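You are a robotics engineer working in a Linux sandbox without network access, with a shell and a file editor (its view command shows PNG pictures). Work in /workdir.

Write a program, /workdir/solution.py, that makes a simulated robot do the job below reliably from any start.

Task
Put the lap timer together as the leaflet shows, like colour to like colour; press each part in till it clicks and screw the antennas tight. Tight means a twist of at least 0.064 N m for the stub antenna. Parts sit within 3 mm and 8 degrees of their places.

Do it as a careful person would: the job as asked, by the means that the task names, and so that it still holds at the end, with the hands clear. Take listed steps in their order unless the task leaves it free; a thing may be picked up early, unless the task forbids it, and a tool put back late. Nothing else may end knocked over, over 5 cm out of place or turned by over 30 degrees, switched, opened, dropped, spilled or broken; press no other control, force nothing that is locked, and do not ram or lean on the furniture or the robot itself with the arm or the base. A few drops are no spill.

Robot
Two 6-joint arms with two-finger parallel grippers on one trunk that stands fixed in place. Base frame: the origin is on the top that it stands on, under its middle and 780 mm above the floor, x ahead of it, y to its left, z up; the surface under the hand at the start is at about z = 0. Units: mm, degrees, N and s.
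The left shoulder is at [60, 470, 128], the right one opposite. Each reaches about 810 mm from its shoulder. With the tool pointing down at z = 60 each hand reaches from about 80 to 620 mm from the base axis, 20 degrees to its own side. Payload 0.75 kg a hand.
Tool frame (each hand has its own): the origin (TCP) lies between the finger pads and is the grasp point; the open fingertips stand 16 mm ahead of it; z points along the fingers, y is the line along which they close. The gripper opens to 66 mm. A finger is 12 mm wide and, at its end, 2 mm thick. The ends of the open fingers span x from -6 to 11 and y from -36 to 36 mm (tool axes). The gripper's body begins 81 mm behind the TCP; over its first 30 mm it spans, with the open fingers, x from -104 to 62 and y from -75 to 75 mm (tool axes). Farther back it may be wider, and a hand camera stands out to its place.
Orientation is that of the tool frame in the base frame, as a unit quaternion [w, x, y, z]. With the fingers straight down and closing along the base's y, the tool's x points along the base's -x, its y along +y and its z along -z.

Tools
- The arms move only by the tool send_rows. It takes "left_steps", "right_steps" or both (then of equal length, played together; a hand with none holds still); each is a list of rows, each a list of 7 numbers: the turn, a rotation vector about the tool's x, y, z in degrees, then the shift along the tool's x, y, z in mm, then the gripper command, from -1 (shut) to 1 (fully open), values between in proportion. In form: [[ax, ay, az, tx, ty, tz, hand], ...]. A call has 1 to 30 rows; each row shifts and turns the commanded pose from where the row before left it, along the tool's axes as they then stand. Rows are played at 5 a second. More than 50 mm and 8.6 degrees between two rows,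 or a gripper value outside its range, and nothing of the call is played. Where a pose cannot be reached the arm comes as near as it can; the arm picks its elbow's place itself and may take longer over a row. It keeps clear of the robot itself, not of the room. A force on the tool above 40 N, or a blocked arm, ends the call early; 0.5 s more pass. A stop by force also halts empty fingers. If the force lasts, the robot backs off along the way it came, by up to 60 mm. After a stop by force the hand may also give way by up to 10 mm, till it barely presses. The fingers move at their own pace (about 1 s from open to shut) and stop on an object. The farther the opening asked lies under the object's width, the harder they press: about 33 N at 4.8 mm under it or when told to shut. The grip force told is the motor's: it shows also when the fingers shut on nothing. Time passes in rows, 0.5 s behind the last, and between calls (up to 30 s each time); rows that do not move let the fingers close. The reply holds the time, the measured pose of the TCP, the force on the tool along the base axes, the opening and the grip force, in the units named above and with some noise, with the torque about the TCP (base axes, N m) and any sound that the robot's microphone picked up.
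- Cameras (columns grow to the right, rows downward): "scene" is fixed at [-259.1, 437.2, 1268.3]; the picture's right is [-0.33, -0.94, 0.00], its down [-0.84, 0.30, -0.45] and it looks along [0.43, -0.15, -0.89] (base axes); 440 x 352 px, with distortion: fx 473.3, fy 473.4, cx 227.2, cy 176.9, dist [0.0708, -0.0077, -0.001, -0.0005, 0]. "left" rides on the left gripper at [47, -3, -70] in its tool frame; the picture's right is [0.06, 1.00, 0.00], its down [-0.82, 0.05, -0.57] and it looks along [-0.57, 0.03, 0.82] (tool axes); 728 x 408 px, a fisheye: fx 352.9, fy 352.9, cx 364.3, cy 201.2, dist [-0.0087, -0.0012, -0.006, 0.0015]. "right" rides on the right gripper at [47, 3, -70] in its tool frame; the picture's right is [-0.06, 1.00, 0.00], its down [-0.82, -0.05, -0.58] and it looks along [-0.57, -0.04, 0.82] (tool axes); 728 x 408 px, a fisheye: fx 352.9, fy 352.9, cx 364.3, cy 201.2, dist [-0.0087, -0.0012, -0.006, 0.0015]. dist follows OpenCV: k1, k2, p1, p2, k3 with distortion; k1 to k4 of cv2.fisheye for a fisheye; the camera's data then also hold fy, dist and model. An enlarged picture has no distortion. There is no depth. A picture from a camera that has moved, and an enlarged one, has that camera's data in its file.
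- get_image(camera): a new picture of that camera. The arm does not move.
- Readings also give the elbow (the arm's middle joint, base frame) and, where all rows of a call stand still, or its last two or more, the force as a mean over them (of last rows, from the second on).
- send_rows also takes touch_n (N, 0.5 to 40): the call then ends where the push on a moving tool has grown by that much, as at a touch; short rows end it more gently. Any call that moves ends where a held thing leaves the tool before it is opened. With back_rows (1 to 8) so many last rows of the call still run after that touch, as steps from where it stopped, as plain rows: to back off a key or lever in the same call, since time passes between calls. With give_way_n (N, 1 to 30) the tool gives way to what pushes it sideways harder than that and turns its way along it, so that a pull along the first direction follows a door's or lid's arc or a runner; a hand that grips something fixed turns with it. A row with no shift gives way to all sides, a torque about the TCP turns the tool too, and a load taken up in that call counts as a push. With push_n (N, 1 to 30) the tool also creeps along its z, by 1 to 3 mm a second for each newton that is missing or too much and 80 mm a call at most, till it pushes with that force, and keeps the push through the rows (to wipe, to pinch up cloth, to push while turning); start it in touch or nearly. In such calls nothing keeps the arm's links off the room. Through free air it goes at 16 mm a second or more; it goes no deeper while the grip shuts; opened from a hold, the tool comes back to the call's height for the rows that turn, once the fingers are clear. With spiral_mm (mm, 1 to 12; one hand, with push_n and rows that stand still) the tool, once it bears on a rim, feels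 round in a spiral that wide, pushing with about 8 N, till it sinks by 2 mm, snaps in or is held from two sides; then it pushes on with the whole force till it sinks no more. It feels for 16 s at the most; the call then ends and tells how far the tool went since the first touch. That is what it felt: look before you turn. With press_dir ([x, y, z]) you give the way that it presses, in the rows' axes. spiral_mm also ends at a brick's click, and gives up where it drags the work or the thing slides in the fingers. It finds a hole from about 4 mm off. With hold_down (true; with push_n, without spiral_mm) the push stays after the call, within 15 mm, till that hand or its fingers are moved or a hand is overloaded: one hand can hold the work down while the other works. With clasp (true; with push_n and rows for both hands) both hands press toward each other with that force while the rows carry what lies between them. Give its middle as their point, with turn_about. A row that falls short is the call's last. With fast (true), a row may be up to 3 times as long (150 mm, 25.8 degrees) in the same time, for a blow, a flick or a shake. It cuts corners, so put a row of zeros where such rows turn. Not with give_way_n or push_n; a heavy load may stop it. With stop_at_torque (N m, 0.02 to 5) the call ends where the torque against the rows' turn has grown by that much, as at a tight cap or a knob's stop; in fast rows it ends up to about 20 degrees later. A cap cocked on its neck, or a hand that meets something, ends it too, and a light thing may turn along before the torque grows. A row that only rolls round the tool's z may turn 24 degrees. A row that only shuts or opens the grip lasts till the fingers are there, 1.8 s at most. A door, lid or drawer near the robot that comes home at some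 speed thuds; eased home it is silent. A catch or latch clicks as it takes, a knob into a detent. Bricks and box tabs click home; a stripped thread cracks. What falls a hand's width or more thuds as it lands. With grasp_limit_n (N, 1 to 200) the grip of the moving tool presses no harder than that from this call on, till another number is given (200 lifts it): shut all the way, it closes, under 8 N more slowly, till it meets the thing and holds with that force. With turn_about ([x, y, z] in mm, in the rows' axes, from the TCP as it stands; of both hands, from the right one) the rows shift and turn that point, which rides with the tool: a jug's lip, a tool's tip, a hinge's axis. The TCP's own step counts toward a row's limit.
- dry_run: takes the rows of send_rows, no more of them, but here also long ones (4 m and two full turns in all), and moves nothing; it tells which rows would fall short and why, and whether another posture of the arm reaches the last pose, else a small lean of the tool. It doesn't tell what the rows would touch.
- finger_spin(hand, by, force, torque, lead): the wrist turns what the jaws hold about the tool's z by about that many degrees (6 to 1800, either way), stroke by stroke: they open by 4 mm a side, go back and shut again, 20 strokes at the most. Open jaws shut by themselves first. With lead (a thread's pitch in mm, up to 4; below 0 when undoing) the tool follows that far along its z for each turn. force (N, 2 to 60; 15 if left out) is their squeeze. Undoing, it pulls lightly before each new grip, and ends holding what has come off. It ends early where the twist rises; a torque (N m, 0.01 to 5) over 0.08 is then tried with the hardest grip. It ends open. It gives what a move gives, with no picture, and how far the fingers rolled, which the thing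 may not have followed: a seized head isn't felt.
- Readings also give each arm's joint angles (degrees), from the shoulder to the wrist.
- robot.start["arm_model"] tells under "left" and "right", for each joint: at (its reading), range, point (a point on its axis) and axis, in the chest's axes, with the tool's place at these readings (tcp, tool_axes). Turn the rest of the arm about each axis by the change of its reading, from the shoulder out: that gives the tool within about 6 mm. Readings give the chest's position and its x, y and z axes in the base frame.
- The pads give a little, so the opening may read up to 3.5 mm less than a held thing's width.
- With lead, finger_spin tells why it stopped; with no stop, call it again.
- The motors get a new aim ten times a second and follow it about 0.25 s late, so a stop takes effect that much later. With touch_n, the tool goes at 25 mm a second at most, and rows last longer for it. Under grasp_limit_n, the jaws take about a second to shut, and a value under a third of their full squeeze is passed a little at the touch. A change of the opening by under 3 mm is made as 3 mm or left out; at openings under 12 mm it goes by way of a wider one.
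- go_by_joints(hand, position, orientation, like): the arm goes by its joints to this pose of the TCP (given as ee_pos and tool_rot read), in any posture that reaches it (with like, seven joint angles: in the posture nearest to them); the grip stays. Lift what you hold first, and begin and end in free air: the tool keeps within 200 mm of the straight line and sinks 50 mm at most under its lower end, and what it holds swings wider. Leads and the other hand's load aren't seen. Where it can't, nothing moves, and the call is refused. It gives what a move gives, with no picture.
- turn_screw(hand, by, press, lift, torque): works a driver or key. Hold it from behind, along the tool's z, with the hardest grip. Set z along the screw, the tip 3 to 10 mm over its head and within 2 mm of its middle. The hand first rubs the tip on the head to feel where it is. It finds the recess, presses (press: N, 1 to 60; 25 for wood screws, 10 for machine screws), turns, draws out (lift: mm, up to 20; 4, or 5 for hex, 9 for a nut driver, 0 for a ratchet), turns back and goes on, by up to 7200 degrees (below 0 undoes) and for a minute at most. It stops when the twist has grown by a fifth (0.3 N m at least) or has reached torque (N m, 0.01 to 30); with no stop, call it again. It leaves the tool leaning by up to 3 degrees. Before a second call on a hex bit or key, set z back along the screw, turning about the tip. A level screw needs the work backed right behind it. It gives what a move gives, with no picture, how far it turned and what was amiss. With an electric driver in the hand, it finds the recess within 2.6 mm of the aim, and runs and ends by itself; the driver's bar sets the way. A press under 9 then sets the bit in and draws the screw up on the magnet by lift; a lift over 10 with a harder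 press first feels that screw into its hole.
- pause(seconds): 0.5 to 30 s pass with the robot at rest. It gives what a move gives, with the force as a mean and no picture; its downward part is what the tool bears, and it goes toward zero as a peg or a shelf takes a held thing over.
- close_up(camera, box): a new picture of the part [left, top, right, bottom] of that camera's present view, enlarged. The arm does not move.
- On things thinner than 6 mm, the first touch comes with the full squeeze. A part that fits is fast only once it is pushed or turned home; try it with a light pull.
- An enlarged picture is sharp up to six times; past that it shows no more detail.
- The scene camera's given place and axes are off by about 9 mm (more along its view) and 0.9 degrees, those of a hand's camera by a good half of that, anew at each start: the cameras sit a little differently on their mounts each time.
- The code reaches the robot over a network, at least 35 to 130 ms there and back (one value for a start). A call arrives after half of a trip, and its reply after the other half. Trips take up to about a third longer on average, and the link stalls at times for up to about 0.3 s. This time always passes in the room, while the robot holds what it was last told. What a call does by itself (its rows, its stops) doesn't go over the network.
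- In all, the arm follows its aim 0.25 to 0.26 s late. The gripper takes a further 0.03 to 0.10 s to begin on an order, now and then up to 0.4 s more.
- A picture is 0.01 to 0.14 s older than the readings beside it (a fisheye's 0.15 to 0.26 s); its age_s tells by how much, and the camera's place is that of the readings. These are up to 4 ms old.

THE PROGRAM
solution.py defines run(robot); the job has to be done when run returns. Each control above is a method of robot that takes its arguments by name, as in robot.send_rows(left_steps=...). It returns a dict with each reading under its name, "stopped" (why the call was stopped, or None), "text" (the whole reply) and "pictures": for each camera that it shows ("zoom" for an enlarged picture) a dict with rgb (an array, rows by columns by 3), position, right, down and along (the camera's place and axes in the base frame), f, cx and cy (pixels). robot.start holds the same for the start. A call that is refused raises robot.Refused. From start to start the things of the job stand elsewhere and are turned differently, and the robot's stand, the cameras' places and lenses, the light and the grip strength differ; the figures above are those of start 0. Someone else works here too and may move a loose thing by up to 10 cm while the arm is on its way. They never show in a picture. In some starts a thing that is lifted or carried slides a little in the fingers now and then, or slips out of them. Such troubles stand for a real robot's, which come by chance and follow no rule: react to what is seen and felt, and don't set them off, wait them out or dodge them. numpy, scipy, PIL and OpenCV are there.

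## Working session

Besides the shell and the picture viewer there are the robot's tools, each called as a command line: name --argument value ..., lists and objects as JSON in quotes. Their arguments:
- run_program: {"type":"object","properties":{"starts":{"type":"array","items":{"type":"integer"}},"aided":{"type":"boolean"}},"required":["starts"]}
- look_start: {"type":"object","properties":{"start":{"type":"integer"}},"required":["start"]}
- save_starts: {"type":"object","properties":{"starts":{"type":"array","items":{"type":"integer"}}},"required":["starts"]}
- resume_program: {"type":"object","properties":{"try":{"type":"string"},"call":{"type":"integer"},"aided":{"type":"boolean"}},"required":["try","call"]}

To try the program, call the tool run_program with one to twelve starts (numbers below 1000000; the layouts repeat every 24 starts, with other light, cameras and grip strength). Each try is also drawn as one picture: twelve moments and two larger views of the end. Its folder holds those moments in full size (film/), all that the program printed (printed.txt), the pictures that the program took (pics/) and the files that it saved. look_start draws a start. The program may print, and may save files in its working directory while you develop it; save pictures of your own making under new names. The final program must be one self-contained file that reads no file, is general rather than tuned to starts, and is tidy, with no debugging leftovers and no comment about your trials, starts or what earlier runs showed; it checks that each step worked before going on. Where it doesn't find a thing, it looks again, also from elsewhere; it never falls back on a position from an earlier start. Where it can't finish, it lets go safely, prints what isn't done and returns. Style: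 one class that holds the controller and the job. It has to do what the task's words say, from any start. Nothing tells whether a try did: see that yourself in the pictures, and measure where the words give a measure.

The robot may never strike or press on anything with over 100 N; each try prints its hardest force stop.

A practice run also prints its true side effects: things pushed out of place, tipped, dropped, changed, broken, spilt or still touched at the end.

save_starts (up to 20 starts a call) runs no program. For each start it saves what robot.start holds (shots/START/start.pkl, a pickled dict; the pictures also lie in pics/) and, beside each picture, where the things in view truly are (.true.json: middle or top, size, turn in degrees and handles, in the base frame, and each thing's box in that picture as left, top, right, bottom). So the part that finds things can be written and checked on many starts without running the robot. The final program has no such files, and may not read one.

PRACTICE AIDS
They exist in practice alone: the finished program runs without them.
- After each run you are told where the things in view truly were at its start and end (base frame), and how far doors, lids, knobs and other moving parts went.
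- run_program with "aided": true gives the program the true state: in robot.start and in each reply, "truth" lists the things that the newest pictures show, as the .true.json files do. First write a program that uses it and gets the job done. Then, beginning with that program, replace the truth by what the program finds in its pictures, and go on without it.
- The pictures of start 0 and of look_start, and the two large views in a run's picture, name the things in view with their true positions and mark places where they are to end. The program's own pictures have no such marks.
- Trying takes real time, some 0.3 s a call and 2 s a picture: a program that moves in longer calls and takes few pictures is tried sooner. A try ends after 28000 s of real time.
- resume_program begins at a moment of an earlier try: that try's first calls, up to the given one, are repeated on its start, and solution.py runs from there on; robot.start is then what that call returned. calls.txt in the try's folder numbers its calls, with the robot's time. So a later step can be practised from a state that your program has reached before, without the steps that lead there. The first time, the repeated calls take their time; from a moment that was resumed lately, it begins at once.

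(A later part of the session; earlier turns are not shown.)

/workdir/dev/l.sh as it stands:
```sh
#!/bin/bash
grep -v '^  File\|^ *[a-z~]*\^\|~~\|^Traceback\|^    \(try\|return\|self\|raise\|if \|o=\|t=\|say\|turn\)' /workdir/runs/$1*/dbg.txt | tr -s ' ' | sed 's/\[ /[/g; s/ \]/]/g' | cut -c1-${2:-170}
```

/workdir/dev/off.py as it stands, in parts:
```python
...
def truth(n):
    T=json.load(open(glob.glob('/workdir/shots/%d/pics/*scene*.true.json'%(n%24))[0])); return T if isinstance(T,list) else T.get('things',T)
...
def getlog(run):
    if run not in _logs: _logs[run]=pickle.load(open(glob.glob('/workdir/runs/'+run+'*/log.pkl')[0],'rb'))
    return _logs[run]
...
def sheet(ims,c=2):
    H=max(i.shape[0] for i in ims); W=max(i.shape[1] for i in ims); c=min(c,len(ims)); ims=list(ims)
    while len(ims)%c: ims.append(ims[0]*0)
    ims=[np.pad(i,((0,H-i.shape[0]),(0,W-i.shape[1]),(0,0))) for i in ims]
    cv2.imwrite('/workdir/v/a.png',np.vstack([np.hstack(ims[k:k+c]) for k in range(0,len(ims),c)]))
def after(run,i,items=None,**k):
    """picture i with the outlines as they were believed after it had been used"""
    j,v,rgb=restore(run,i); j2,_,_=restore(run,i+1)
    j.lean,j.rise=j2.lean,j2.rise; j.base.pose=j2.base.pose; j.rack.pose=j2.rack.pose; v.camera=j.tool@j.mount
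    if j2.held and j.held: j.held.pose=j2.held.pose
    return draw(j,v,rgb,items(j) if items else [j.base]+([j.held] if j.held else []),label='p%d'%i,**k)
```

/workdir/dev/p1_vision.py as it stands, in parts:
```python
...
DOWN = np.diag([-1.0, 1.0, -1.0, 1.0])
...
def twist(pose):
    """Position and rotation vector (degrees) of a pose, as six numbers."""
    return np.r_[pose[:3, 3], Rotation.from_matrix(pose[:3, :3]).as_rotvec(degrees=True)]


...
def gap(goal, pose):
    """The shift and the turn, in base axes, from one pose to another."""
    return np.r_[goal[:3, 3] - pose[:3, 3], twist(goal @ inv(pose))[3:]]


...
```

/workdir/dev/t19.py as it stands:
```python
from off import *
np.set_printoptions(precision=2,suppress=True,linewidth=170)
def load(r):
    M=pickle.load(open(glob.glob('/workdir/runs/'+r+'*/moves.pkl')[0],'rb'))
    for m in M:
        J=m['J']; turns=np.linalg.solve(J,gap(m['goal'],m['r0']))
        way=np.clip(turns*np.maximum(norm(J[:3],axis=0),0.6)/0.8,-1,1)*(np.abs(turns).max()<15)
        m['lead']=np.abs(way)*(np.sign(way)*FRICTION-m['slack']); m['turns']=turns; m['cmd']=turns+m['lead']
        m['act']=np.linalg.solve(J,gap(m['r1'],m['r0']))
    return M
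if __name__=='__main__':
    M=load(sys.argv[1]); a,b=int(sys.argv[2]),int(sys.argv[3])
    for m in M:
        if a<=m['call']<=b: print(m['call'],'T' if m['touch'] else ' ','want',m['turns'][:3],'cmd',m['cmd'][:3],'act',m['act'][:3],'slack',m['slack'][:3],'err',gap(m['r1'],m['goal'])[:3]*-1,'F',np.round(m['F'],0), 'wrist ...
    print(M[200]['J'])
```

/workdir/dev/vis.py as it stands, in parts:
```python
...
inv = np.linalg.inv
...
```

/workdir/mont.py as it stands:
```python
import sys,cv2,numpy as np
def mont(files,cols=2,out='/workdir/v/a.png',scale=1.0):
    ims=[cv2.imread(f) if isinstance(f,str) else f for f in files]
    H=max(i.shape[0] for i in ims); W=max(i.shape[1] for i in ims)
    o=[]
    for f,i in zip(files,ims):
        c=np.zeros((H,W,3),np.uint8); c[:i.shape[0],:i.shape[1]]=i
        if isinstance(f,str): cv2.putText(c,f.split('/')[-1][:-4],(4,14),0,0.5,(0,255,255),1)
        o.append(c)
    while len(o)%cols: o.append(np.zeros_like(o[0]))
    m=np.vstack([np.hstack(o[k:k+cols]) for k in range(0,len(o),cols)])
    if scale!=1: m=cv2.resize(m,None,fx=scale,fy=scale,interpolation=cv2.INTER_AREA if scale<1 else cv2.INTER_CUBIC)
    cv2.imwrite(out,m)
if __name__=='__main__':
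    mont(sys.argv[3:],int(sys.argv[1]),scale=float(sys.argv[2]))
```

```bash
cd /workdir/dev; cat > t21.py <<'E'
from t19 import *
from scipy.optimize import least_squares
runs=[r.split('/')[-1] for r in sorted(glob.glob('/workdir/runs/042_*'))]
P=[]
for r in runs:
    M=load(r)
    for a,m in zip(M,M[1:]):
        e=-gap(m['goal'],m['r1'])[:3]
        if m['touch'] and not a['touch'] and m['held'] not in('cell','hood') and e[2]>2.5: P.append((r,m['held'],m['J'],e,m['F'],m['act']-m['turns']))
print(len(P))
def pred(c,J): 
    d=J[:3]@(np.abs(c)*J[2]); return d[:2]/d[2]
f=lambda c:np.concatenate([pred(np.r_[1,1,c[0],c[1],c[2],1],p[2])*p[3][2]*c[3]-p[3][:2] for p in P]+[0.01*(c-1)])
s=least_squares(f,np.ones(4)); print(s.x,np.sqrt(np.mean(s.fun**2)),np.sqrt(np.mean([p[3][:2]**2 for p in P])))
import collections
G=collections.defaultdict(list)
for p in P: G[p[0],p[1]].append(p)
c=s.x
for k,v in G.items(): print(k,len(v),np.mean([p[3] for p in v],0),np.std([p[3] for p in v],0)[:2],'pred',np.mean([pred(np.r_[1,1,c[0],c[1],c[2],1],p[2])*p[3][2]*c[3] for p in v],0),'F',np.mean([p[4] for p in v],0).round(0),np.mean([p[5] for p in v],0))
E
python3 t21.py
```

```text
181
[ 3.02 -0.46 19.2   0.31] 0.7165175066866452 1.0154707722998855
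('042_start29', 'yellow card') 1 [ 0.96 -0.37  3.97] [0. 0.] pred [ 1.03 -0.56] F [-1.  0. 14.] [ 0.01 -0.51 -0.2  -0.07  0.24 -0.12]
('042_start29', 'beeper') 39 [ 1.47 -0.94  3.88] [0.68 0.58] pred [ 1.37 -0.74] F [-2.  2. 12.] [-0.03 -0.49 -0.2  -0.02  0.1   0.21]
('042_start29', 'antenna') 1 [ 0.68 -0.37  2.84] [0. 0.] pred [ 0.61 -0.2 ] F [ 2. -1.  8.] [ 0.06 -0.34 -0.15 -0.08  0.06 -0.05]
('042_start33', 'antenna') 3 [ 1.05 -0.67  3.02] [0.52 0.55] pred [ 0.85 -0.31] F [-1. -0. 12.] [ 0.   -0.23 -0.36  0.08  0.27 -0.22]
('042_start35', 'beeper') 20 [ 0.3  -0.18  2.84] [0.55 0.58] pred [0.16 0.18] F [-2.  0.  8.] [ 0.1  -0.42 -0.01 -0.19  0.26 -0.09]
('042_start35', 'antenna') 5 [ 0.56 -0.11  2.66] [0.25 0.56] pred [ 0.62 -0.31] F [-0.  0.  7.] [-0.02 -0.22 -0.29 -0.02  0.34 -0.01]
('042_start37', 'beeper') 50 [ 0.14 -0.06  3.88] [0.56 0.79] pred [ 0.4  -0.29] F [-4.  2. 14.] [ 0.14 -0.54 -0.12 -0.12  0.55 -0.3 ]
('042_start39', 'antenna') 2 [ 0.13 -0.61  2.73] [0.04 0.22] pred [ 0.56 -0.32] F [-3.  1.  8.] [ 0.07 -0.4  -0.07  0.01  0.05  0.13]
('042_start40', 'beeper') 3 [ 1.05 -1.4   4.08] [0.89 0.37] pred [ 0.89 -1.47] F [-3.  4. 14.] [ 0.14 -0.56 -0.2  -0.3   0.2   0.18]
('042_start40', 'antenna') 1 [ 2.07 -1.51  3.84] [0. 0.] pred [ 0.79 -0.29] F [ 2. -1. 11.] [-0.08 -0.32 -0.47  0.35  0.08 -0.32]
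('042_start41', 'antenna') 2 [ 0.73 -0.48  2.89] [0.24 0.16] pred [ 0.63 -0.32] F [ 0. -0.  8.] [ 0.05 -0.2  -0.36 -0.06  0.37  0.21]
('042_start44', 'green card') 1 [ 1.18 -0.06  3.3 ] [0. 0.] pred [ 0.52 -0.39] F [-1.  0. 10.] [-0.07 -0.53 -0.08 -0.07  0.03  0.21]
('042_start44', 'blue card') 2 [ 0.8  -0.01  3.03] [0.36 0.07] pred [ 0.39 -0.35] F [-0. -0.  2.] [ 0.01 -0.46 -0.07 -0.18  0.08  0.4 ]
('042_start44', 'beeper') 11 [ 1.09 -0.65  3.79] [0.76 0.71] pred [ 0.64 -1.4 ] F [-4.  4. 15.] [ 0.11 -0.49 -0.26 -0.26  0.51  0.17]
('042_start44', 'antenna') 1 [-0.36  0.18  2.7 ] [0. 0.] pred [ 0.64 -0.33] F [-0.  1.  2.] [ 0.05 -0.43 -0.05 -0.09  0.25  0.08]
('042_start45', 'beeper') 1 [ 0.76 -1.05  3.63] [0. 0.] pred [ 0.78 -0.83] F [-2.  1. 17.] [-0.09 -0.53 -0.17  0.24  0.16 -0.52]
('042_start45', 'antenna') 1 [ 2.39 -2.64  3.98] [0. 0.] pred [ 0.89 -0.35] F [ 1. -1. 15.] [ 0.08 -0.07 -0.78  0.35  0.37 -0.36]
('042_start53', 'red card') 1 [ 2.65 -0.89  3.99] [0. 0.] pred [ 1.12 -0.47] F [-1.  0. 14.] [-0.19 -0.19 -0.67  0.32  0.46 -0.17]
('042_start53', 'blue card') 1 [ 0.59 -1.63  3.54] [0. 0.] pred [ 0.74 -0.57] F [ 0. -1.  7.] [ 0.12 -0.38 -0.22  0.05  0.08 -0.17]
('042_start53', 'antenna') 9 [ 0.66 -0.29  3.73] [0.5 0.5] pred [ 0.83 -0.29] F [-0. -0. 10.] [ 0.05 -0.33 -0.34 -0.07  0.38  0.02]
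('042_start56', 'antenna') 14 [ 1.37 -0.71  2.94] [0.49 0.67] pred [ 0.67 -0.34] F [ 1. -0.  9.] [ 0.   -0.16 -0.42  0.01  0.24 -0.08]
('042_start61', 'yellow card') 1 [1.12 0.48 4.11] [0. 0.] pred [ 1.13 -0.74] F [-2.  1. 20.] [-0.14 -0.57 -0.26 -0.08  0.47  0.1 ]
('042_start61', 'beeper') 5 [ 0.16 -0.23  2.7 ] [0.25 0.69] pred [0.  0.3] F [-1. -1.  7.] [ 0.   -0.44 -0.03  0.01  0.17 -0.27]
('042_start61', 'antenna') 6 [ 0.81 -0.7   3.05] [0.63 0.76] pred [ 0.67 -0.33] F [-1.  0.  6.] [ 0.02 -0.34 -0.22  0.03  0.09  0.08]
```

```bash
cd /workdir/dev; cat > t.py <<'E'
from t19 import *
for r,held in (('042_start37','beeper'),('042_start35','beeper'),('042_start56','antenna')):
    M=load(r); n=0
    for a,m,b in zip(M,M[1:],M[2:]):
        if m['touch'] and not a['touch'] and m['held']==held and n<7:
            n+=1; print(m['call'],'start-goal',gap(m['r0'],m['goal']),'end-goal',gap(m['r1'],m['goal']),'pic-end',gap(b['r0'],m['r1']))
    print()
E
python3 t.py
```

```text
224 start-goal [ 0.97  0.78  4.34 -0.14 -0.07  0.11] end-goal [ 0.57  1.58  4.24  0.47 -0.18 -0.14] pic-end [-2.28  0.78 -0.33 -0.03 -0.07 -0.08]
232 start-goal [-0.28 -0.9   6.09  0.08  0.02 -0.24] end-goal [-0.28 -1.9   3.89 -0.33 -0.39 -0.48] pic-end [-2.07  0.92  0.09  0.08 -0.14  0.01]
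239 start-goal [ 0.05 -0.37  5.04 -0.26 -0.01  0.21] end-goal [ 0.35 -1.87  3.64 -0.03 -0.22 -0.42] pic-end [-2.03  0.76 -0.45  0.01 -0.15 -0.01]
247 start-goal [-1.42  0.36  4.41  0.08  0.09 -0.01] end-goal [-0.92  0.26  4.11 -0.01 -0.19 -0.18] pic-end [-2.21  0.62 -0.43  0.02 -0.05 -0.03]
252 start-goal [ 0.17 -0.12  4.7  -0.24  0.07  0.25] end-goal [-0.43 -0.72  4.    0.05 -0.24 -0.5 ] pic-end [-2.18  0.63 -0.25 -0.   -0.03  0.06]
258 start-goal [ 0.07 -0.25  4.9  -0.13  0.01  0.12] end-goal [-0.03 -0.75  3.9   0.77 -0.19 -0.69] pic-end [-1.97  0.77 -0.47 -0.06 -0.12 -0.09]
266 start-goal [ 1.26 -0.96  5.16 -0.33 -0.14 -0.29] end-goal [ 0.66 -0.26  3.96 -0.13 -0.32 -0.24] pic-end [-2.24  0.72 -0.44  0.04 -0.12 -0.02]

268 start-goal [ 0.02 -0.57  5.18 -0.32 -0.1   0.07] end-goal [-0.58 -0.27  2.78 -0.18 -0.05 -0.  ] pic-end [1.64 0.24 0.81 0.07 0.14 0.04]
274 start-goal [ 0.1   0.25  5.33 -0.16  0.03 -0.1 ] end-goal [ 0.5  -0.05  2.93  0.15 -0.23 -0.26] pic-end [1.51 0.65 0.72 0.01 0.13 0.05]
282 start-goal [ 0.82 -0.19  5.5  -0.18 -0.08 -0.09] end-goal [-0.28 -0.29  3.   -0.35 -0.4  -0.31] pic-end [1.31 0.47 0.66 0.1  0.12 0.07]
289 start-goal [-0.16  0.05  4.96  0.34  0.17 -0.35] end-goal [-0.46  0.35  2.36 -0.1  -0.09  0.14] pic-end [ 1.61  0.48  0.92 -0.09  0.17  0.07]
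299 start-goal [-0.05 -0.71  4.57  0.19  0.02 -0.01] end-goal [ 0.35  0.19  2.77  0.   -0.18  0.01] pic-end [ 1.28  0.57  0.73  0.05  0.07 -0.01]
307 start-goal [-0.14  0.28  5.5  -0.02 -0.07  0.07] end-goal [ 0.16 -0.52  3.   -0.15 -0.49 -0.16] pic-end [ 1.55  0.58  0.48 -0.02  0.13 -0.05]
312 start-goal [ 0.27  0.27  5.24 -0.07 -0.12  0.05] end-goal [ 0.27 -0.73  3.04 -0.22 -0.4  -0.32] pic-end [ 1.44  0.3   0.77 -0.01  0.11  0.03]

486 start-goal [-0.05 -0.2   4.78 -0.01 -0.01  0.35] end-goal [ 2.25  0.2   3.28 -0.14 -0.3  -0.33] pic-end [ 0.35  0.25 -0.08  0.01  0.03 -0.05]
489 start-goal [-0.18  0.18  5.62  0.12  0.06 -0.08] end-goal [ 1.72 -0.82  2.92 -0.04 -0.27  0.42] pic-end [ 0.73  0.25 -0.2  -0.07  0.06 -0.05]
494 start-goal [-0.19  0.23  5.61 -0.01 -0.12  0.02] end-goal [ 1.21  0.13  2.81  0.1  -0.41 -0.29] pic-end [ 0.6   0.63  0.08  0.01  0.07 -0.05]
502 start-goal [ 1.25  0.69  4.6  -0.07 -0.07  0.28] end-goal [ 2.35 -0.61  3.2  -0.31 -0.58 -0.15] pic-end [ 0.65  0.43 -0.52  0.05  0.11  0.05]
510 start-goal [ 0.55 -0.51  5.61  0.09 -0.27  0.25] end-goal [ 1.45 -0.81  2.91  0.09 -0.27  0.25] pic-end [ 0.58  0.56 -0.13  0.01  0.12 -0.06]
518 start-goal [ 0.26  0.35  5.11  0.03 -0.12  0.09] end-goal [ 0.76 -0.25  3.01 -0.22 -0.37 -0.28] pic-end [ 0.66  0.8  -0.09  0.    0.06 -0.09]
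526 start-goal [-0.2   0.21  4.19  0.04  0.15  0.35] end-goal [ 0.9  -0.59  2.99 -0.11  0.11  0.09] pic-end [ 0.51  0.7  -0.08  0.06  0.02 -0.06]
```

```bash
cd /workdir/dev; cat > t.py <<'E'
from t19 import *
for r in ('042_start37','042_start35','042_start56','042_start44'):
    M={m['call']:m for m in load(r)}; L=getlog(r); st=pickle.load(open('/workdir/runs/'+r+'/start.pkl','rb'))
    D=[]
    for l in L:
        m=M.get(l['call']-1)
        if m: D.append(np.r_[twist(m['r1']@DOWN)[3:],gap(l['read'],m['r1']),twist(inv(m['r1'])@l['read'])[:3],m['touch']])
    D=np.array(D); print(r,'yaw-sorted: orientation | base diff | tool diff')
    D=D[np.argsort(D[:,2])]
    for c in np.array_split(D,9): print('  ',c.mean(0),c.std(0)[3:6])
E
python3 t.py
```

```text
042_start37 yaw-sorted: orientation | base diff | tool diff
   [  33.06    8.95 -146.89   -2.15    1.     -0.24    0.03   -0.06   -0.05   -1.34   -1.94   -0.37    0.88] [0.17 0.1  0.15]
   [  33.      9.03 -146.5    -2.14    1.01   -0.33    0.02   -0.05   -0.06   -1.35   -1.95   -0.28    0.5 ] [0.13 0.17 0.15]
   [  30.2    11.88 -133.94   -2.22    0.75   -0.28    0.02   -0.05   -0.05   -1.13   -2.06   -0.22    0.69] [0.15 0.2  0.22]
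   [  33.01   13.41 -131.4    -2.13    0.61   -0.4     0.04   -0.06   -0.05   -1.13   -1.94   -0.16    0.62] [0.16 0.18 0.2 ]
   [  36.08   14.89 -130.72   -2.16    0.66   -0.43    0.02   -0.05   -0.07   -1.13   -2.     -0.17    0.75] [0.13 0.18 0.14]
   [ 12.69  15.42 -48.77  -0.66   0.07  -0.18   0.06  -0.01  -0.04  -0.4   -0.68   0.01   0.19] [0.99 0.39 0.27]
   [ 1.17 -1.67 -0.47  0.22  0.21  0.18  0.06  0.01 -0.02 -0.23  0.22 -0.17  0.2 ] [0.16 0.12 0.1 ]
   [ 1.2   0.23 -0.02  0.21  0.2   0.16  0.05 -0.   -0.04 -0.21  0.2  -0.16  0.13] [0.13 0.15 0.13]
   [ 0.96  3.42  0.27  0.19  0.14  0.24  0.04  0.01 -0.03 -0.19  0.15 -0.25  0.  ] [0.2  0.13 0.18]
042_start35 yaw-sorted: orientation | base diff | tool diff
   [  26.04    9.78 -129.      1.57    0.53    0.49    0.01    0.11    0.02    1.54    0.8     0.08    0.61] [0.22 0.15 0.32]
   [  41.8    15.06 -125.97    1.41    0.52    0.71    0.01    0.13   -0.      1.47    0.73    0.22    0.59] [0.14 0.14 0.15]
   [  8.1    2.95 -98.44   1.11   0.83   0.28  -0.05   0.06  -0.02   1.07   0.96  -0.11   0.18] [0.27 0.23 0.27]
   [  1.75  -0.87 -62.86   0.61   0.76   0.11  -0.07  -0.01  -0.02   0.43   0.87  -0.08   0.55] [0.23 0.17 0.15]
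   [  4.34  -0.75 -45.09   0.39   0.57   0.16  -0.07  -0.03  -0.02   0.16   0.68  -0.11   0.14] [0.17 0.21 0.15]
   [  1.42  -0.34 -23.79   0.14   0.29   0.27  -0.04  -0.04  -0.02  -0.01   0.32  -0.26   0.18] [0.11 0.14 0.21]
   [ 1.3   0.23 -6.04  0.07  0.    0.16 -0.02 -0.05 -0.02 -0.04  0.01 -0.17  0.05] [0.21 0.22 0.21]
   [ 1.04 -1.27  2.37  0.17 -0.17  0.12 -0.03 -0.08 -0.01 -0.17 -0.17 -0.12  0.23] [0.14 0.17 0.14]
   [ 4.89  4.25 53.89  0.73 -0.19  0.15  0.   -0.03 -0.02  0.47 -0.19 -0.2   0.05] [0.87 0.24 0.17]
042_start56 yaw-sorted: orientation | base diff | tool diff
   [  7.15   3.25 -99.7    1.35   0.29  -0.07   0.08   0.09  -0.02   0.55   1.27   0.17   0.1 ] [0.21 0.31 0.19]
   [  2.88  -2.06 -66.48   0.91   0.53  -0.18   0.04   0.07  -0.03   0.19   1.03   0.24   0.3 ] [0.31 0.16 0.21]
   [  3.26  -0.23 -42.2    0.52   0.48  -0.11  -0.05   0.06  -0.03  -0.06   0.69   0.14   0.25] [0.14 0.15 0.14]
   [  2.88  -0.78 -31.19   0.35   0.42  -0.14  -0.05   0.04  -0.03  -0.08   0.53   0.16   0.05] [0.18 0.11 0.19]
   [  2.01  -2.96 -19.99   0.13   0.29  -0.16  -0.04   0.01  -0.04  -0.02   0.31   0.17   0.35] [0.15 0.15 0.15]
   [  1.71  -1.22 -10.94   0.05   0.22  -0.15  -0.06   0.    -0.01   0.01   0.22   0.16   0.15] [0.15 0.16 0.11]
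   [ 2.01  3.11 -4.26  0.02  0.15 -0.12 -0.03 -0.01 -0.03 -0.02  0.15  0.13  0.2 ] [0.14 0.14 0.11]
   [-1.43  5.25  5.41 -0.06  0.   -0.09 -0.03 -0.03 -0.02  0.17  0.07  0.15  0.05] [0.16 0.39 0.23]
   [ 1.52 11.65 76.9   0.15 -1.04  0.1   0.02 -0.11 -0.01  1.01 -0.35 -0.03  0.05] [0.17 0.15 0.25]
042_start44 yaw-sorted: orientation | base diff | tool diff
   [  0.42  -2.96 -91.12  -1.59  -0.28  -0.1    0.05  -0.05   0.07  -0.31  -1.58   0.05   0.22] [0.12 0.11 0.14]
   [  1.44  -1.34 -86.85  -1.65  -0.29  -0.06   0.05  -0.04   0.05  -0.23  -1.65   0.01   0.06] [0.25 0.16 0.12]
   [ -0.2   -1.43 -35.31  -0.61  -0.41  -0.04   0.03  -0.04   0.05   0.23  -0.69   0.03   0.06] [0.23 0.18 0.15]
   [ -0.72  -6.31 -24.4   -0.39  -0.24   0.     0.01  -0.02   0.05   0.22  -0.37  -0.04   0.17] [0.18 0.13 0.25]
   [ -4.32 -23.93 -15.44  -0.28  -0.13   0.37  -0.01  -0.04   0.04   0.06  -0.21  -0.43   0.61] [0.16 0.12 0.16]
   [-0.51 -6.52 -8.38 -0.1  -0.01  0.1   0.01 -0.02  0.06  0.04 -0.04 -0.11  0.22] [0.16 0.18 0.26]
   [-0.18  9.03 -0.38  0.1   0.07 -0.23 -0.01 -0.02  0.05 -0.13  0.07  0.21  0.35] [0.16 0.18 0.14]
   [-0.57  6.5  -0.02  0.1   0.09 -0.17 -0.01 -0.04  0.08 -0.14  0.09  0.15  0.18] [0.18 0.21 0.23]
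   [-0.5   6.41  9.6   0.1   0.24 -0.19 -0.01 -0.04  0.07 -0.23  0.17  0.19  0.12] [0.2  0.34 0.17]
```

```bash
cd /workdir/dev; cp p3_job.py old/p3_042.py; cp p2_models.py old/p2_042.py; cp p1_vision.py old/p1_042.py; grep -n nominal_mount *.py | grep -v '^t[0-9]*.py\|p3_v1'; ./l.sh 042_start29 200 | awk '/===== cell/{f=1} f' | grep -v 'p[0-9]* base\|stroke\|held\|peck' | cut -c1-175 | head -150
```

```text
dbg.py:40:        o=super().calibrate_mount(); say('mount %.2f'%_last[0].score,twist(s.mount@inv(s.nominal_mount))); return o
p3_job.py:28:        self.nominal_mount = self.mount = inv(self.read) @ camera_pose(start["pictures"]["left"])
p3_job.py:265:        self.read = camera_pose(picture) @ inv(self.nominal_mount)
p3_job.py:272:        tries = [fit(view, view.fingers, inv(self.nominal_mount @ frame((0, 0, depth))), spread, search=70)
===== cell #566 p128
 grip cost 115 tool [449.5 5.4 20. -27.6 -9.7 -101.4] open 27 3.5s
 travelled 11s #569 t 768.0 tool [467.6 34.7 98.3 -27.9 -11.7 -101.5] F [-3.29, 2.2, 0.26] T [-0.03, -0.16, 0.02] w 28.5 elb 294.9
 p128 rack 0.26 489 [328.1 89.5 -1.9] lean [-0. -1.4] rise 1.5 multi 0.26 FAILED
 p128 seek rack 0.84 [324.4 121.4 -0.2 0.9 -0.1 -2.3] 5s
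 p128 rack 0.84 437 [324.1 119.9 -2.3] lean [-0.7 -2.] rise 2.6 
 p129 seek cell 0.92 [437.7 -2.5 8.1 0. 3.4 164.8] 0s
 grip cost 26 tool [436. -2.6 19. 3.7 -9.2 -104.8] open 40 0.1s
 travelled 7s #574 t 778.4 tool [429.5 7.8 108.7 4. -9.7 -104.3] F [-5.27, 6.74, -1.21] T [-0.18, -0.1, 0.0] w 40.5 elb 254.0
 p130 sight 0.90/412 [438.9 -0.8 8.4 0.1 4. 164.3]
 p131 sight 0.84/510 0.60/538 [438.4 -0. 9.5 0.1 4. 164.3]
 BEARS [2.3, -4.8, 15.0] #579
 p132 sight 0.81/565 0.60/590 [438.1 0.3 10. -0. 2.9 164.5]
 reached [1.4 -0.9 11.8]
TROUBLE the hand did not get to the cell
===== cell #581 p133
 grip cost 59 tool [434.5 -1.7 20.2 20.4 -7.9 -102.4] open 40 0.2s
 travelled 5s #583 t 789.0 tool [407.7 -12.2 117.1 19.8 -10.7 -102.5] F [-4.26, 7.11, -1.14] T [-0.06, 0.02, -0.01] w 40.5 elb 227.0
 p133 rack 0.55 501 [319.9 126.3 -2.7] lean [-0.5 0.1] rise 3.8 multi 0.55 
 p134 seek cell 0.99 [439. 0.7 9.6 2. 3.5 163.8] 0s
 grip cost 43 tool [435.6 -1.2 19.9 18.9 -7.2 -103.3] open 40 0.2s
 travelled 3s #586 t 791.9 tool [416.2 -5.2 101.9 19. -7.1 -102.5] F [5.49, -8.73, 2.14] T [0.18, 0.07, 0.05] w 40.5 elb 231.1
 p135 sight 0.99/419 [438.8 0.8 10.2 1.9 2.6 163.9]
 p136 sight 0.97/478 [438.3 0.9 10.1 1.9 2.5 163.9]
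 BEARS [4.2, -4.2, 15.4] #592
 p137 sight 0.77/589 0.67/607 [438.1 0.8 11.9 1.6 0.4 164.5]
 reached [-2.1 -5.5 4.5]
TROUBLE the hand did not get to the cell
===== cell #594 p138
 grip cost 58 tool [437.1 2.2 22.8 -6.2 -4.2 74.4] open 40 0.2s
 travelled 10s #596 t 808.2 tool [425.7 4.1 106.3 -6.5 -4.2 73.9] F [10.54, -14.19, 1.54] T [0.15, 0.0, 0.0] w 40.5 elb 251.0
 p138 rack 0.40 243 [310.7 124.2 1.1] lean [-0.7 -0.4] rise -3.7 multi 0.27 
 p139 seek cell 0.93 [439.3 3.3 2.2 1.4 1.5 164.8] 0s
 grip cost 43 tool [438.1 5. 15. -6.8 -3.7 74.8] open 27 0.2s
 travelled 2s #599 t 811.4 tool [429.2 7.1 99.2 -6.9 -3.3 74.7] F [6.01, -7.96, -0.17] T [0.06, -0.04, 0.0] w 27.5 elb 253.1
 p140 sight 1.00/401 [439.2 3.3 2.3 1.4 1.2 164.8]
 p141 sight 0.91/450 [439. 3.1 3.1 1.6 2.2 164.7]
 p142 sight 0.79/600 0.73/624 [438.7 4.2 2.8 1.6 2.5 164.6]
 reached [0.5 -0.9 0.2]
 grip #614 t 828.7 tool [436.8 6.1 14.1 -6.5 -3.3 74.7] F [-6.58, 8.26, 1.05] T [-0.22, -0.03, 0.0] w 17.0 elb 249.1
 travelled 15s #618 t 839.3 tool [285.3 330.2 85. 0.2 -0.8 -88.4] F [0.92, -0.26, 2.14] T [0.11, 0.19, 0.02] w 17.0 elb 467.0
 before #633 t 860.0 tool [289.1 331.8 42.2 -1.7 -1.8 -88.4] F [-3.1, 0.3, -0.8] T [-0.11, -0.09, 0.07] w 17.0 elb 453.9
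 ! call 634 ['heard: snap', "stopped in row 19: touch"]
 pushed #635 t 867.2 tool [290.5 332.4 31.7 -1.1 -3.1 -88.5] F [-1.62, 0.86, 0.5] T [-0.12, -0.16, 0.01] w 17.0 elb 451.2
 seat 0.97 329 [-51.4 39.6 24.9 3.2 -8. -0.2] off 1.5
===== cell #639 p148
 grip cost 397 DETOUR tool [198. 139.9 16.2 -45.9 12.2 52.1] open 27 4.9s
 travelled 12s #640 t 882.2 tool [191.4 199.5 82. -47.8 11.6 51.8] F [1.11, -0.32, 0.88] T [-0.04, 0.06, -0.02] w 27.0 elb 511.9
 p148 rack 0.48 424 [306.9 136.3 -2.3] lean [1.2 -1.] rise 5.1 multi 0.48 
 p149 seek cell 0.90 [198.5 164.4 7.1 0.6 5.2 161.1] 0s
 grip cost 109 DETOUR tool [191. 142.5 21.6 -2.4 3.1 71.1] open 27 4.7s
 travelled 8s #643 t 891.1 tool [191.2 149.5 103.6 -1.9 3.1 71.2] F [-1.79, 4.65, -0.85] T [-0.18, 0.01, 0.03] w 27.0 elb 406.0
 p150 sight 0.83/242 0.94/271 [201.2 169.3 10.9 -0.4 -2.4 163.3]
 p151 sight 0.97/405 [200.8 169.3 12. -0.5 -3.1 163.4]
 p152 sight 0.80/474 0.81/475 [199.6 169. 12.5 -0.4 -2.1 163.6]
 p153 sight 0.82/473 0.83/473 [199.9 168.9 13. -0.2 -1.1 163.6]
 p154 sight 0.81/471 0.82/470 [199.8 169.1 12.4 -0.3 -1.6 163.5]
 reached [2.1 -0.4 0.7]
 grip #663 t 912.5 tool [193.9 146.6 25.9 0.8 -0.6 73.5] F [1.95, -5.38, -0.96] T [-0.05, -0.06, -0.06] w 17.0 elb 356.9
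SET DOWN
 travelled 15s #667 t 923.2 tool [144.4 265. 70.7 -0.8 1.5 -45.3] F [0.07, -0.65, 2.01] T [0.21, 0.02, -0.05] w 17.0 elb 492.0
 p155 rack 0.81 313 [322.4 142.3 -4.5] lean [-2.2 -0.5] rise 7.4 
 ! call 670 ["stopped in row 7: touch"]
===== cell #673 p156
 grip cost 3 tool [160.8 249.8 26. 0. -0.3 -44.9] open 40 0.1s
 travelled 2s #674 t 934.2 tool [160.7 250.1 112.7 -0.4 -0.3 -44.7] F [-1.22, 1.43, -2.66] T [0.12, 0.0, 0.03] w 40.0 elb 497.0
 p156 rack 0.74 535 [320. 141.8 -4.2] lean [-2.6 -0.4] rise 6.7 
 p157 seek cell 0.98 [156.6 248.3 12. 0.6 -0.1 45.1] 0s
 grip cost 3 tool [157.3 247.5 23. 0.5 0.4 -44.9] open 40 0.1s
 travelled 2s #677 t 936.6 tool [157.7 248. 109.6 0.2 0. -44.9] F [-1.28, 4.0, -0.34] T [0.15, 0.15, -0.01] w 40.0 elb 494.0
 p158 sight 0.95/409 [157.2 249.1 13. 1.2 0.1 45.]
 p159 sight 0.93/501 [158.2 249.7 13.4 1.9 0.4 45.]
 p160 sight 0.82/616 0.79/635 [158.5 249.6 14.1 1.8 0.4 45.]
 reached [0.2 0.6 -1.1]
 grip #686 t 946.4 tool [159.6 248.8 23.6 1.1 1.6 -44.9] F [0.88, -1.04, 3.83] T [0.1, 0.07, 0.03] w 17.0 elb 432.1
 travelled 8s #690 t 952.9 tool [293.7 253.1 73.6 2.9 -0.2 -88.5] F [0.72, -0.67, 2.35] T [0.07, 0.17, 0.04] w 17.0 elb 424.9
 before #705 t 972.8 tool [288.7 255.1 41.2 -2. -2.1 -88.6] F [-4.2, 2.3, -0.6] T [-0.17, -0.1, 0.05] w 17.0 elb 420.9
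 ! call 706 ['heard: snap', "stopped in row 18: touch"]
 pushed #707 t 980.0 tool [290.7 255.6 31.9 -1.6 -3.6 -88.7] F [0.23, -0.07, 2.38] T [0.08, -0.2, -0.02] w 17.0 elb 418.1
 seat 0.99 319 [-51.5 -38.4 25. 3.2 0. -0.3] off 1.6
===== hood #711 p166
 grip cost 2 tool [281.5 483. 62.4 -0.1 0.6 -31.9] open 40 0.0s
 travelled 5s #713 t 988.8 tool [280.1 479.6 145.4 -1.2 0.4 -32.1] F [0.81, 0.01, -3.83] T [-0.04, -0.21, 0.02] w 40.0 elb 466.9
 p166 rack 1.00 0 [320. 141.8 -4.2] lean [-0.8 0.3] rise 1.8 
 p167 seek hood 0.96 [281.7 489.5 1.7 0.3 0.9 57.8] 0s
 grip cost 2 tool [283.6 489.1 67.7 -0.4 0.8 -32.2] open 40 0.0s
 travelled 2s #716 t 991.6 tool [285. 490.5 151.6 -0.4 1. -31.9] F [-4.14, -0.57, -2.71] T [-0.06, -0.21, 0.0] w 40.0 elb 465.3
 p168 sight 0.91/791 [282.6 489. 1.5 0.2 0.5 57.7]
 p169 sight 0.81/768 0.66/730 [282.4 489.1 1.7 0.3 0.6 57.6]
 p170 sight 0.82/706 0.64/721 [282. 489.2 2.3 0.4 0.6 57.7]
 reached [0.3 0.7 -0.5]
 grip #724 t 1000.4 tool [283.3 488.6 66.9 -0.3 0.9 -32.4] F [-0.08, 0.48, 3.24] T [0.0, 0.02, 0.04] w 15.2 elb 468.1
 travelled 8s #728 t 1008.4 tool [239.3 263. 138. -0.2 -0.6 -88.] F [-0.09, -0.57, 1.0] T [0.2, 0.08, 0.02] w 15.2 elb 479.0
 before #744 t 1032.1 tool [324.2 295.5 79.7 -0.1 0. -88.1] F [-4.7, 2.4, -1.1] T [0.1, 0.21, -0.07] w 15.2 elb 438.0
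 ! call 745 ['heard: snap', "stopped in row 13: touch"]
 pushed #746 t 1037.8 tool [325.4 295.9 77. 0.2 -1.3 -88.] F [0.29, -0.21, 2.66] T [0.09, 0.32, 0.01] w 15.5 elb 439.0
 seat 0.88 824 [-17.4 0. 10.6 0.1 0.2 0.] off 0.1
===== antenna #750 p177
 grip cost 2 tool [408.2 149.6 72.5 0. 0. -77.] open 34 0.2s
 travelled 5s #753 t 1047.0 tool [409.6 149. 129.2 -0. -0.4 -77.1] F [0.84, -0.85, 2.59] T [0.19, 0.09, -0.01] w 34.5 elb 348.1
 p177 rack 0.66 351 [312.1 85. -4.4] lean [-1.4 -0.5] rise 0.8 
 p177 sight 0.89/175 [79.5 68.6 3.7 -0.1 0.1 -0.]
 p178 rack 0.65 439 [312.3 85.6 -4.4] lean [-1.5 -0.6] rise 1.0 
 p178 sight 0.90/236 [79.4 68.5 2.8 0.2 0.3 -0.]
 p179 rack 0.73 374 [311.9 86.1 -4.5] lean [-1.6 -0.8] rise 0.6 
 p179 sight 0.96/315 [79.3 68.4 2.9 0.2 0.4 0.]
 p180 rack 0.74 382 [311.9 86.1 -4.5] lean [-1.7 -0.8] rise 0.6 
 p180 sight 0.96/301 [79.2 68.5 2.9 0.3 0.5 -0.]
 p181 rack 0.77 376 [311.8 86.2 -4.5] lean [-1.7 -0.7] rise 0.7 
 p181 sight 0.96/315 [79.2 68.5 2.9 0.2 0.5 0.]
 reached [1.2 1.5 0.1]
 grip #774 t 1069.5 tool [396.6 147.6 70.7 0.1 0.9 -79.5] F [0.16, 0.1, 3.23] T [0.0, 0.07, 0.02] w 14.5 elb 338.0
 travelled 8s #778 t 1076.5 tool [402.3 362.4 136.2 0.1 1.1 -58.3] F [0.81, 0.07, 2.65] T [0.04, 0.17, 0.04] w 14.5 elb 446.0
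 before #796 t 1095.8 tool [403. 359.2 100.1 -0.6 -0.4 -57.9] F [3.6, 0.2, 1.6] T [0.14, 0.08, -0.06] w 14.5 elb 444.0
 ! call 797 ["stopped in row 4: touch"]
 pushed #798 t 1099.2 tool [403.5 360.5 98.7 -0.6 -0.5 -57.8] F [-0.73, 0.12, -0.69] T [0.08, -0.03, -0.03] w 14.5 elb 444.0
 travelled 7s #805 t 1111.9 tool [404.5 358.7 140.2 0. -0.5 -15.4] F [0.47, 0.12, 2.79] T [0.08, 0.14, 0.01] w 24.5 elb 447.0
 p188 sight 0.88/237 [61.8 66.1 30.7 0.2 0.3 15.]
 p189 sight 0.85/279 [61.7 66.2 31. 0.2 0.2 15.]
 p190 sight 0.94/372 [61.6 66.2 31.5 0.2 -0.1 15.]
 p191 sight 0.94/371 [61.7 66.2 31.5 0.2 -0.1 15.]
 reached [0.2 0.6 -1.1]
 ! call 835 ['stopped in row 16: the torque grew by the amount asked']
 ! call 839 ['stopped in row 4: the torque grew by the amount asked']
 seat 0.89 218 [62.3 66. 27.8 0.2 -1. -0.] off 0.4
===== antenna #844 p193
 grip cost 1 tool [392.9 103. 72.5 0. 0. -19.5] open 34 0.2s
 travelled 6s #847 t 1190.7 tool [395.3 103.6 127. -0.2 1. -19.5] F [-0.01, -0.23, 2.21] T [0.08, 0.02, 0.03] w 33.5 elb 319.0
 p193 rack 0.55 415 [310.5 85.3 -3.7] lean [-1.3 -0.8] rise 2.5 multi 0.55 
 p193 seek rack 0.56 [310.5 85.3 -0.1 -0. 0. -3.8] 6s
 p193 sight 0.87/172 [79.7 23.1 4. 0. 0. 0.]
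 p194 rack 0.61 355 [310.8 86. -3.9] lean [-0.9 -1.] rise 2.3 
 p194 sight 0.94/242 [79.7 23.2 3.8 0.1 0.2 0.]
 p195 rack 0.73 406 [310.7 86.1 -3.9] lean [-0.7 -1.3] rise 2.3 
 p195 sight 0.94/326 [79.6 23.2 4.2 0.1 -0. -0.]
 reached [0.4 0.4 -1.1]
 grip #855 t 1205.8 tool [392. 103.7 71.5 0.1 0.1 -18.9] F [0.88, -0.85, -0.11] T [-0.01, 0.06, 0.02] w 14.5 elb 313.1
 travelled 9s #859 t 1212.9 tool [408.1 318.1 133.8 -0.4 -0. -27.7] F [0.75, -0.05, 2.77] T [0.0, 0.2, -0.02] w 14.5 elb 432.0
 before #867 t 1220.5 tool [405.7 318.3 99.4 -0.1 0.5 -27.2] F [0.1, -0.6, 2.9] T [0.12, 0.19, 0.04] w 14.5 elb 427.0
 ! call 868 ["stopped in row 3: touch"]
 pushed #869 t 1223.6 tool [404.7 318.5 98.2 -0. 0.5 -27.3] F [-2.0, 0.57, 0.74] T [0.03, -0.17, 0.02] w 14.5 elb 427.0
 travelled 6s #876 t 1234.0 tool [405.3 319.1 140.7 -0.1 -0.1 -20.7] F [1.05, -0.11, 2.68] T [0.09, 0.17, -0.02] w 24.5 elb 433.0
 p200 sight 0.80/232 [62.1 21.8 30.4 0.7 -0.5 -15.]
 p201 sight 0.84/283 [62.2 21.9 30.4 0.8 -0.6 -15.]
 p202 sight 0.93/370 [62.2 21.9 30.8 0.8 -0.9 -15.]
 p203 sight 0.95/369 [62.2 21.9 30.9 0.8 -0.9 -15.]
 reached [-0. 0.8 -0.9]
 ! call 905 ['stopped in row 15: the torque grew by the amount asked']
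 ! call 909 ['stopped in row 3: the torque grew by the amount asked']
 seat 0.87 211 [62.3 21.9 27.8 0.5 -1. -0.] off 0.5
```

```bash
cd /workdir/dev; cat > t.py <<'E'
from off import *
R='042_start29'
ims=[after(R,i,items=lambda j:[j.rack],s=0.62 if i not in(128,133,138,148) else 0.62,gain=1.2) for i in (128,129,132,133,137,138)]
sheet(ims,3)
print([(t['name'],t['centre']) for t in truth(5) if 'rack' in t['name'] or 'ant' in t['name'] or 'cell' in t['name']])
E
python3 t.py
```

```text
[('purple cell', [438.0, 0.0, 9.0]), ('purple cell', [199.0, 160.0, 9.0]), ('stub antenna', [409.0, 141.0, 39.0]), ('stub antenna', [406.0, 95.0, 39.0]), ('stub antenna', [403.0, 49.0, 39.0]), ('stub antenna', [400.0, 3.0, 39.0]), ('timer parts rack', [323.0, 78.0, 10.0])]
```

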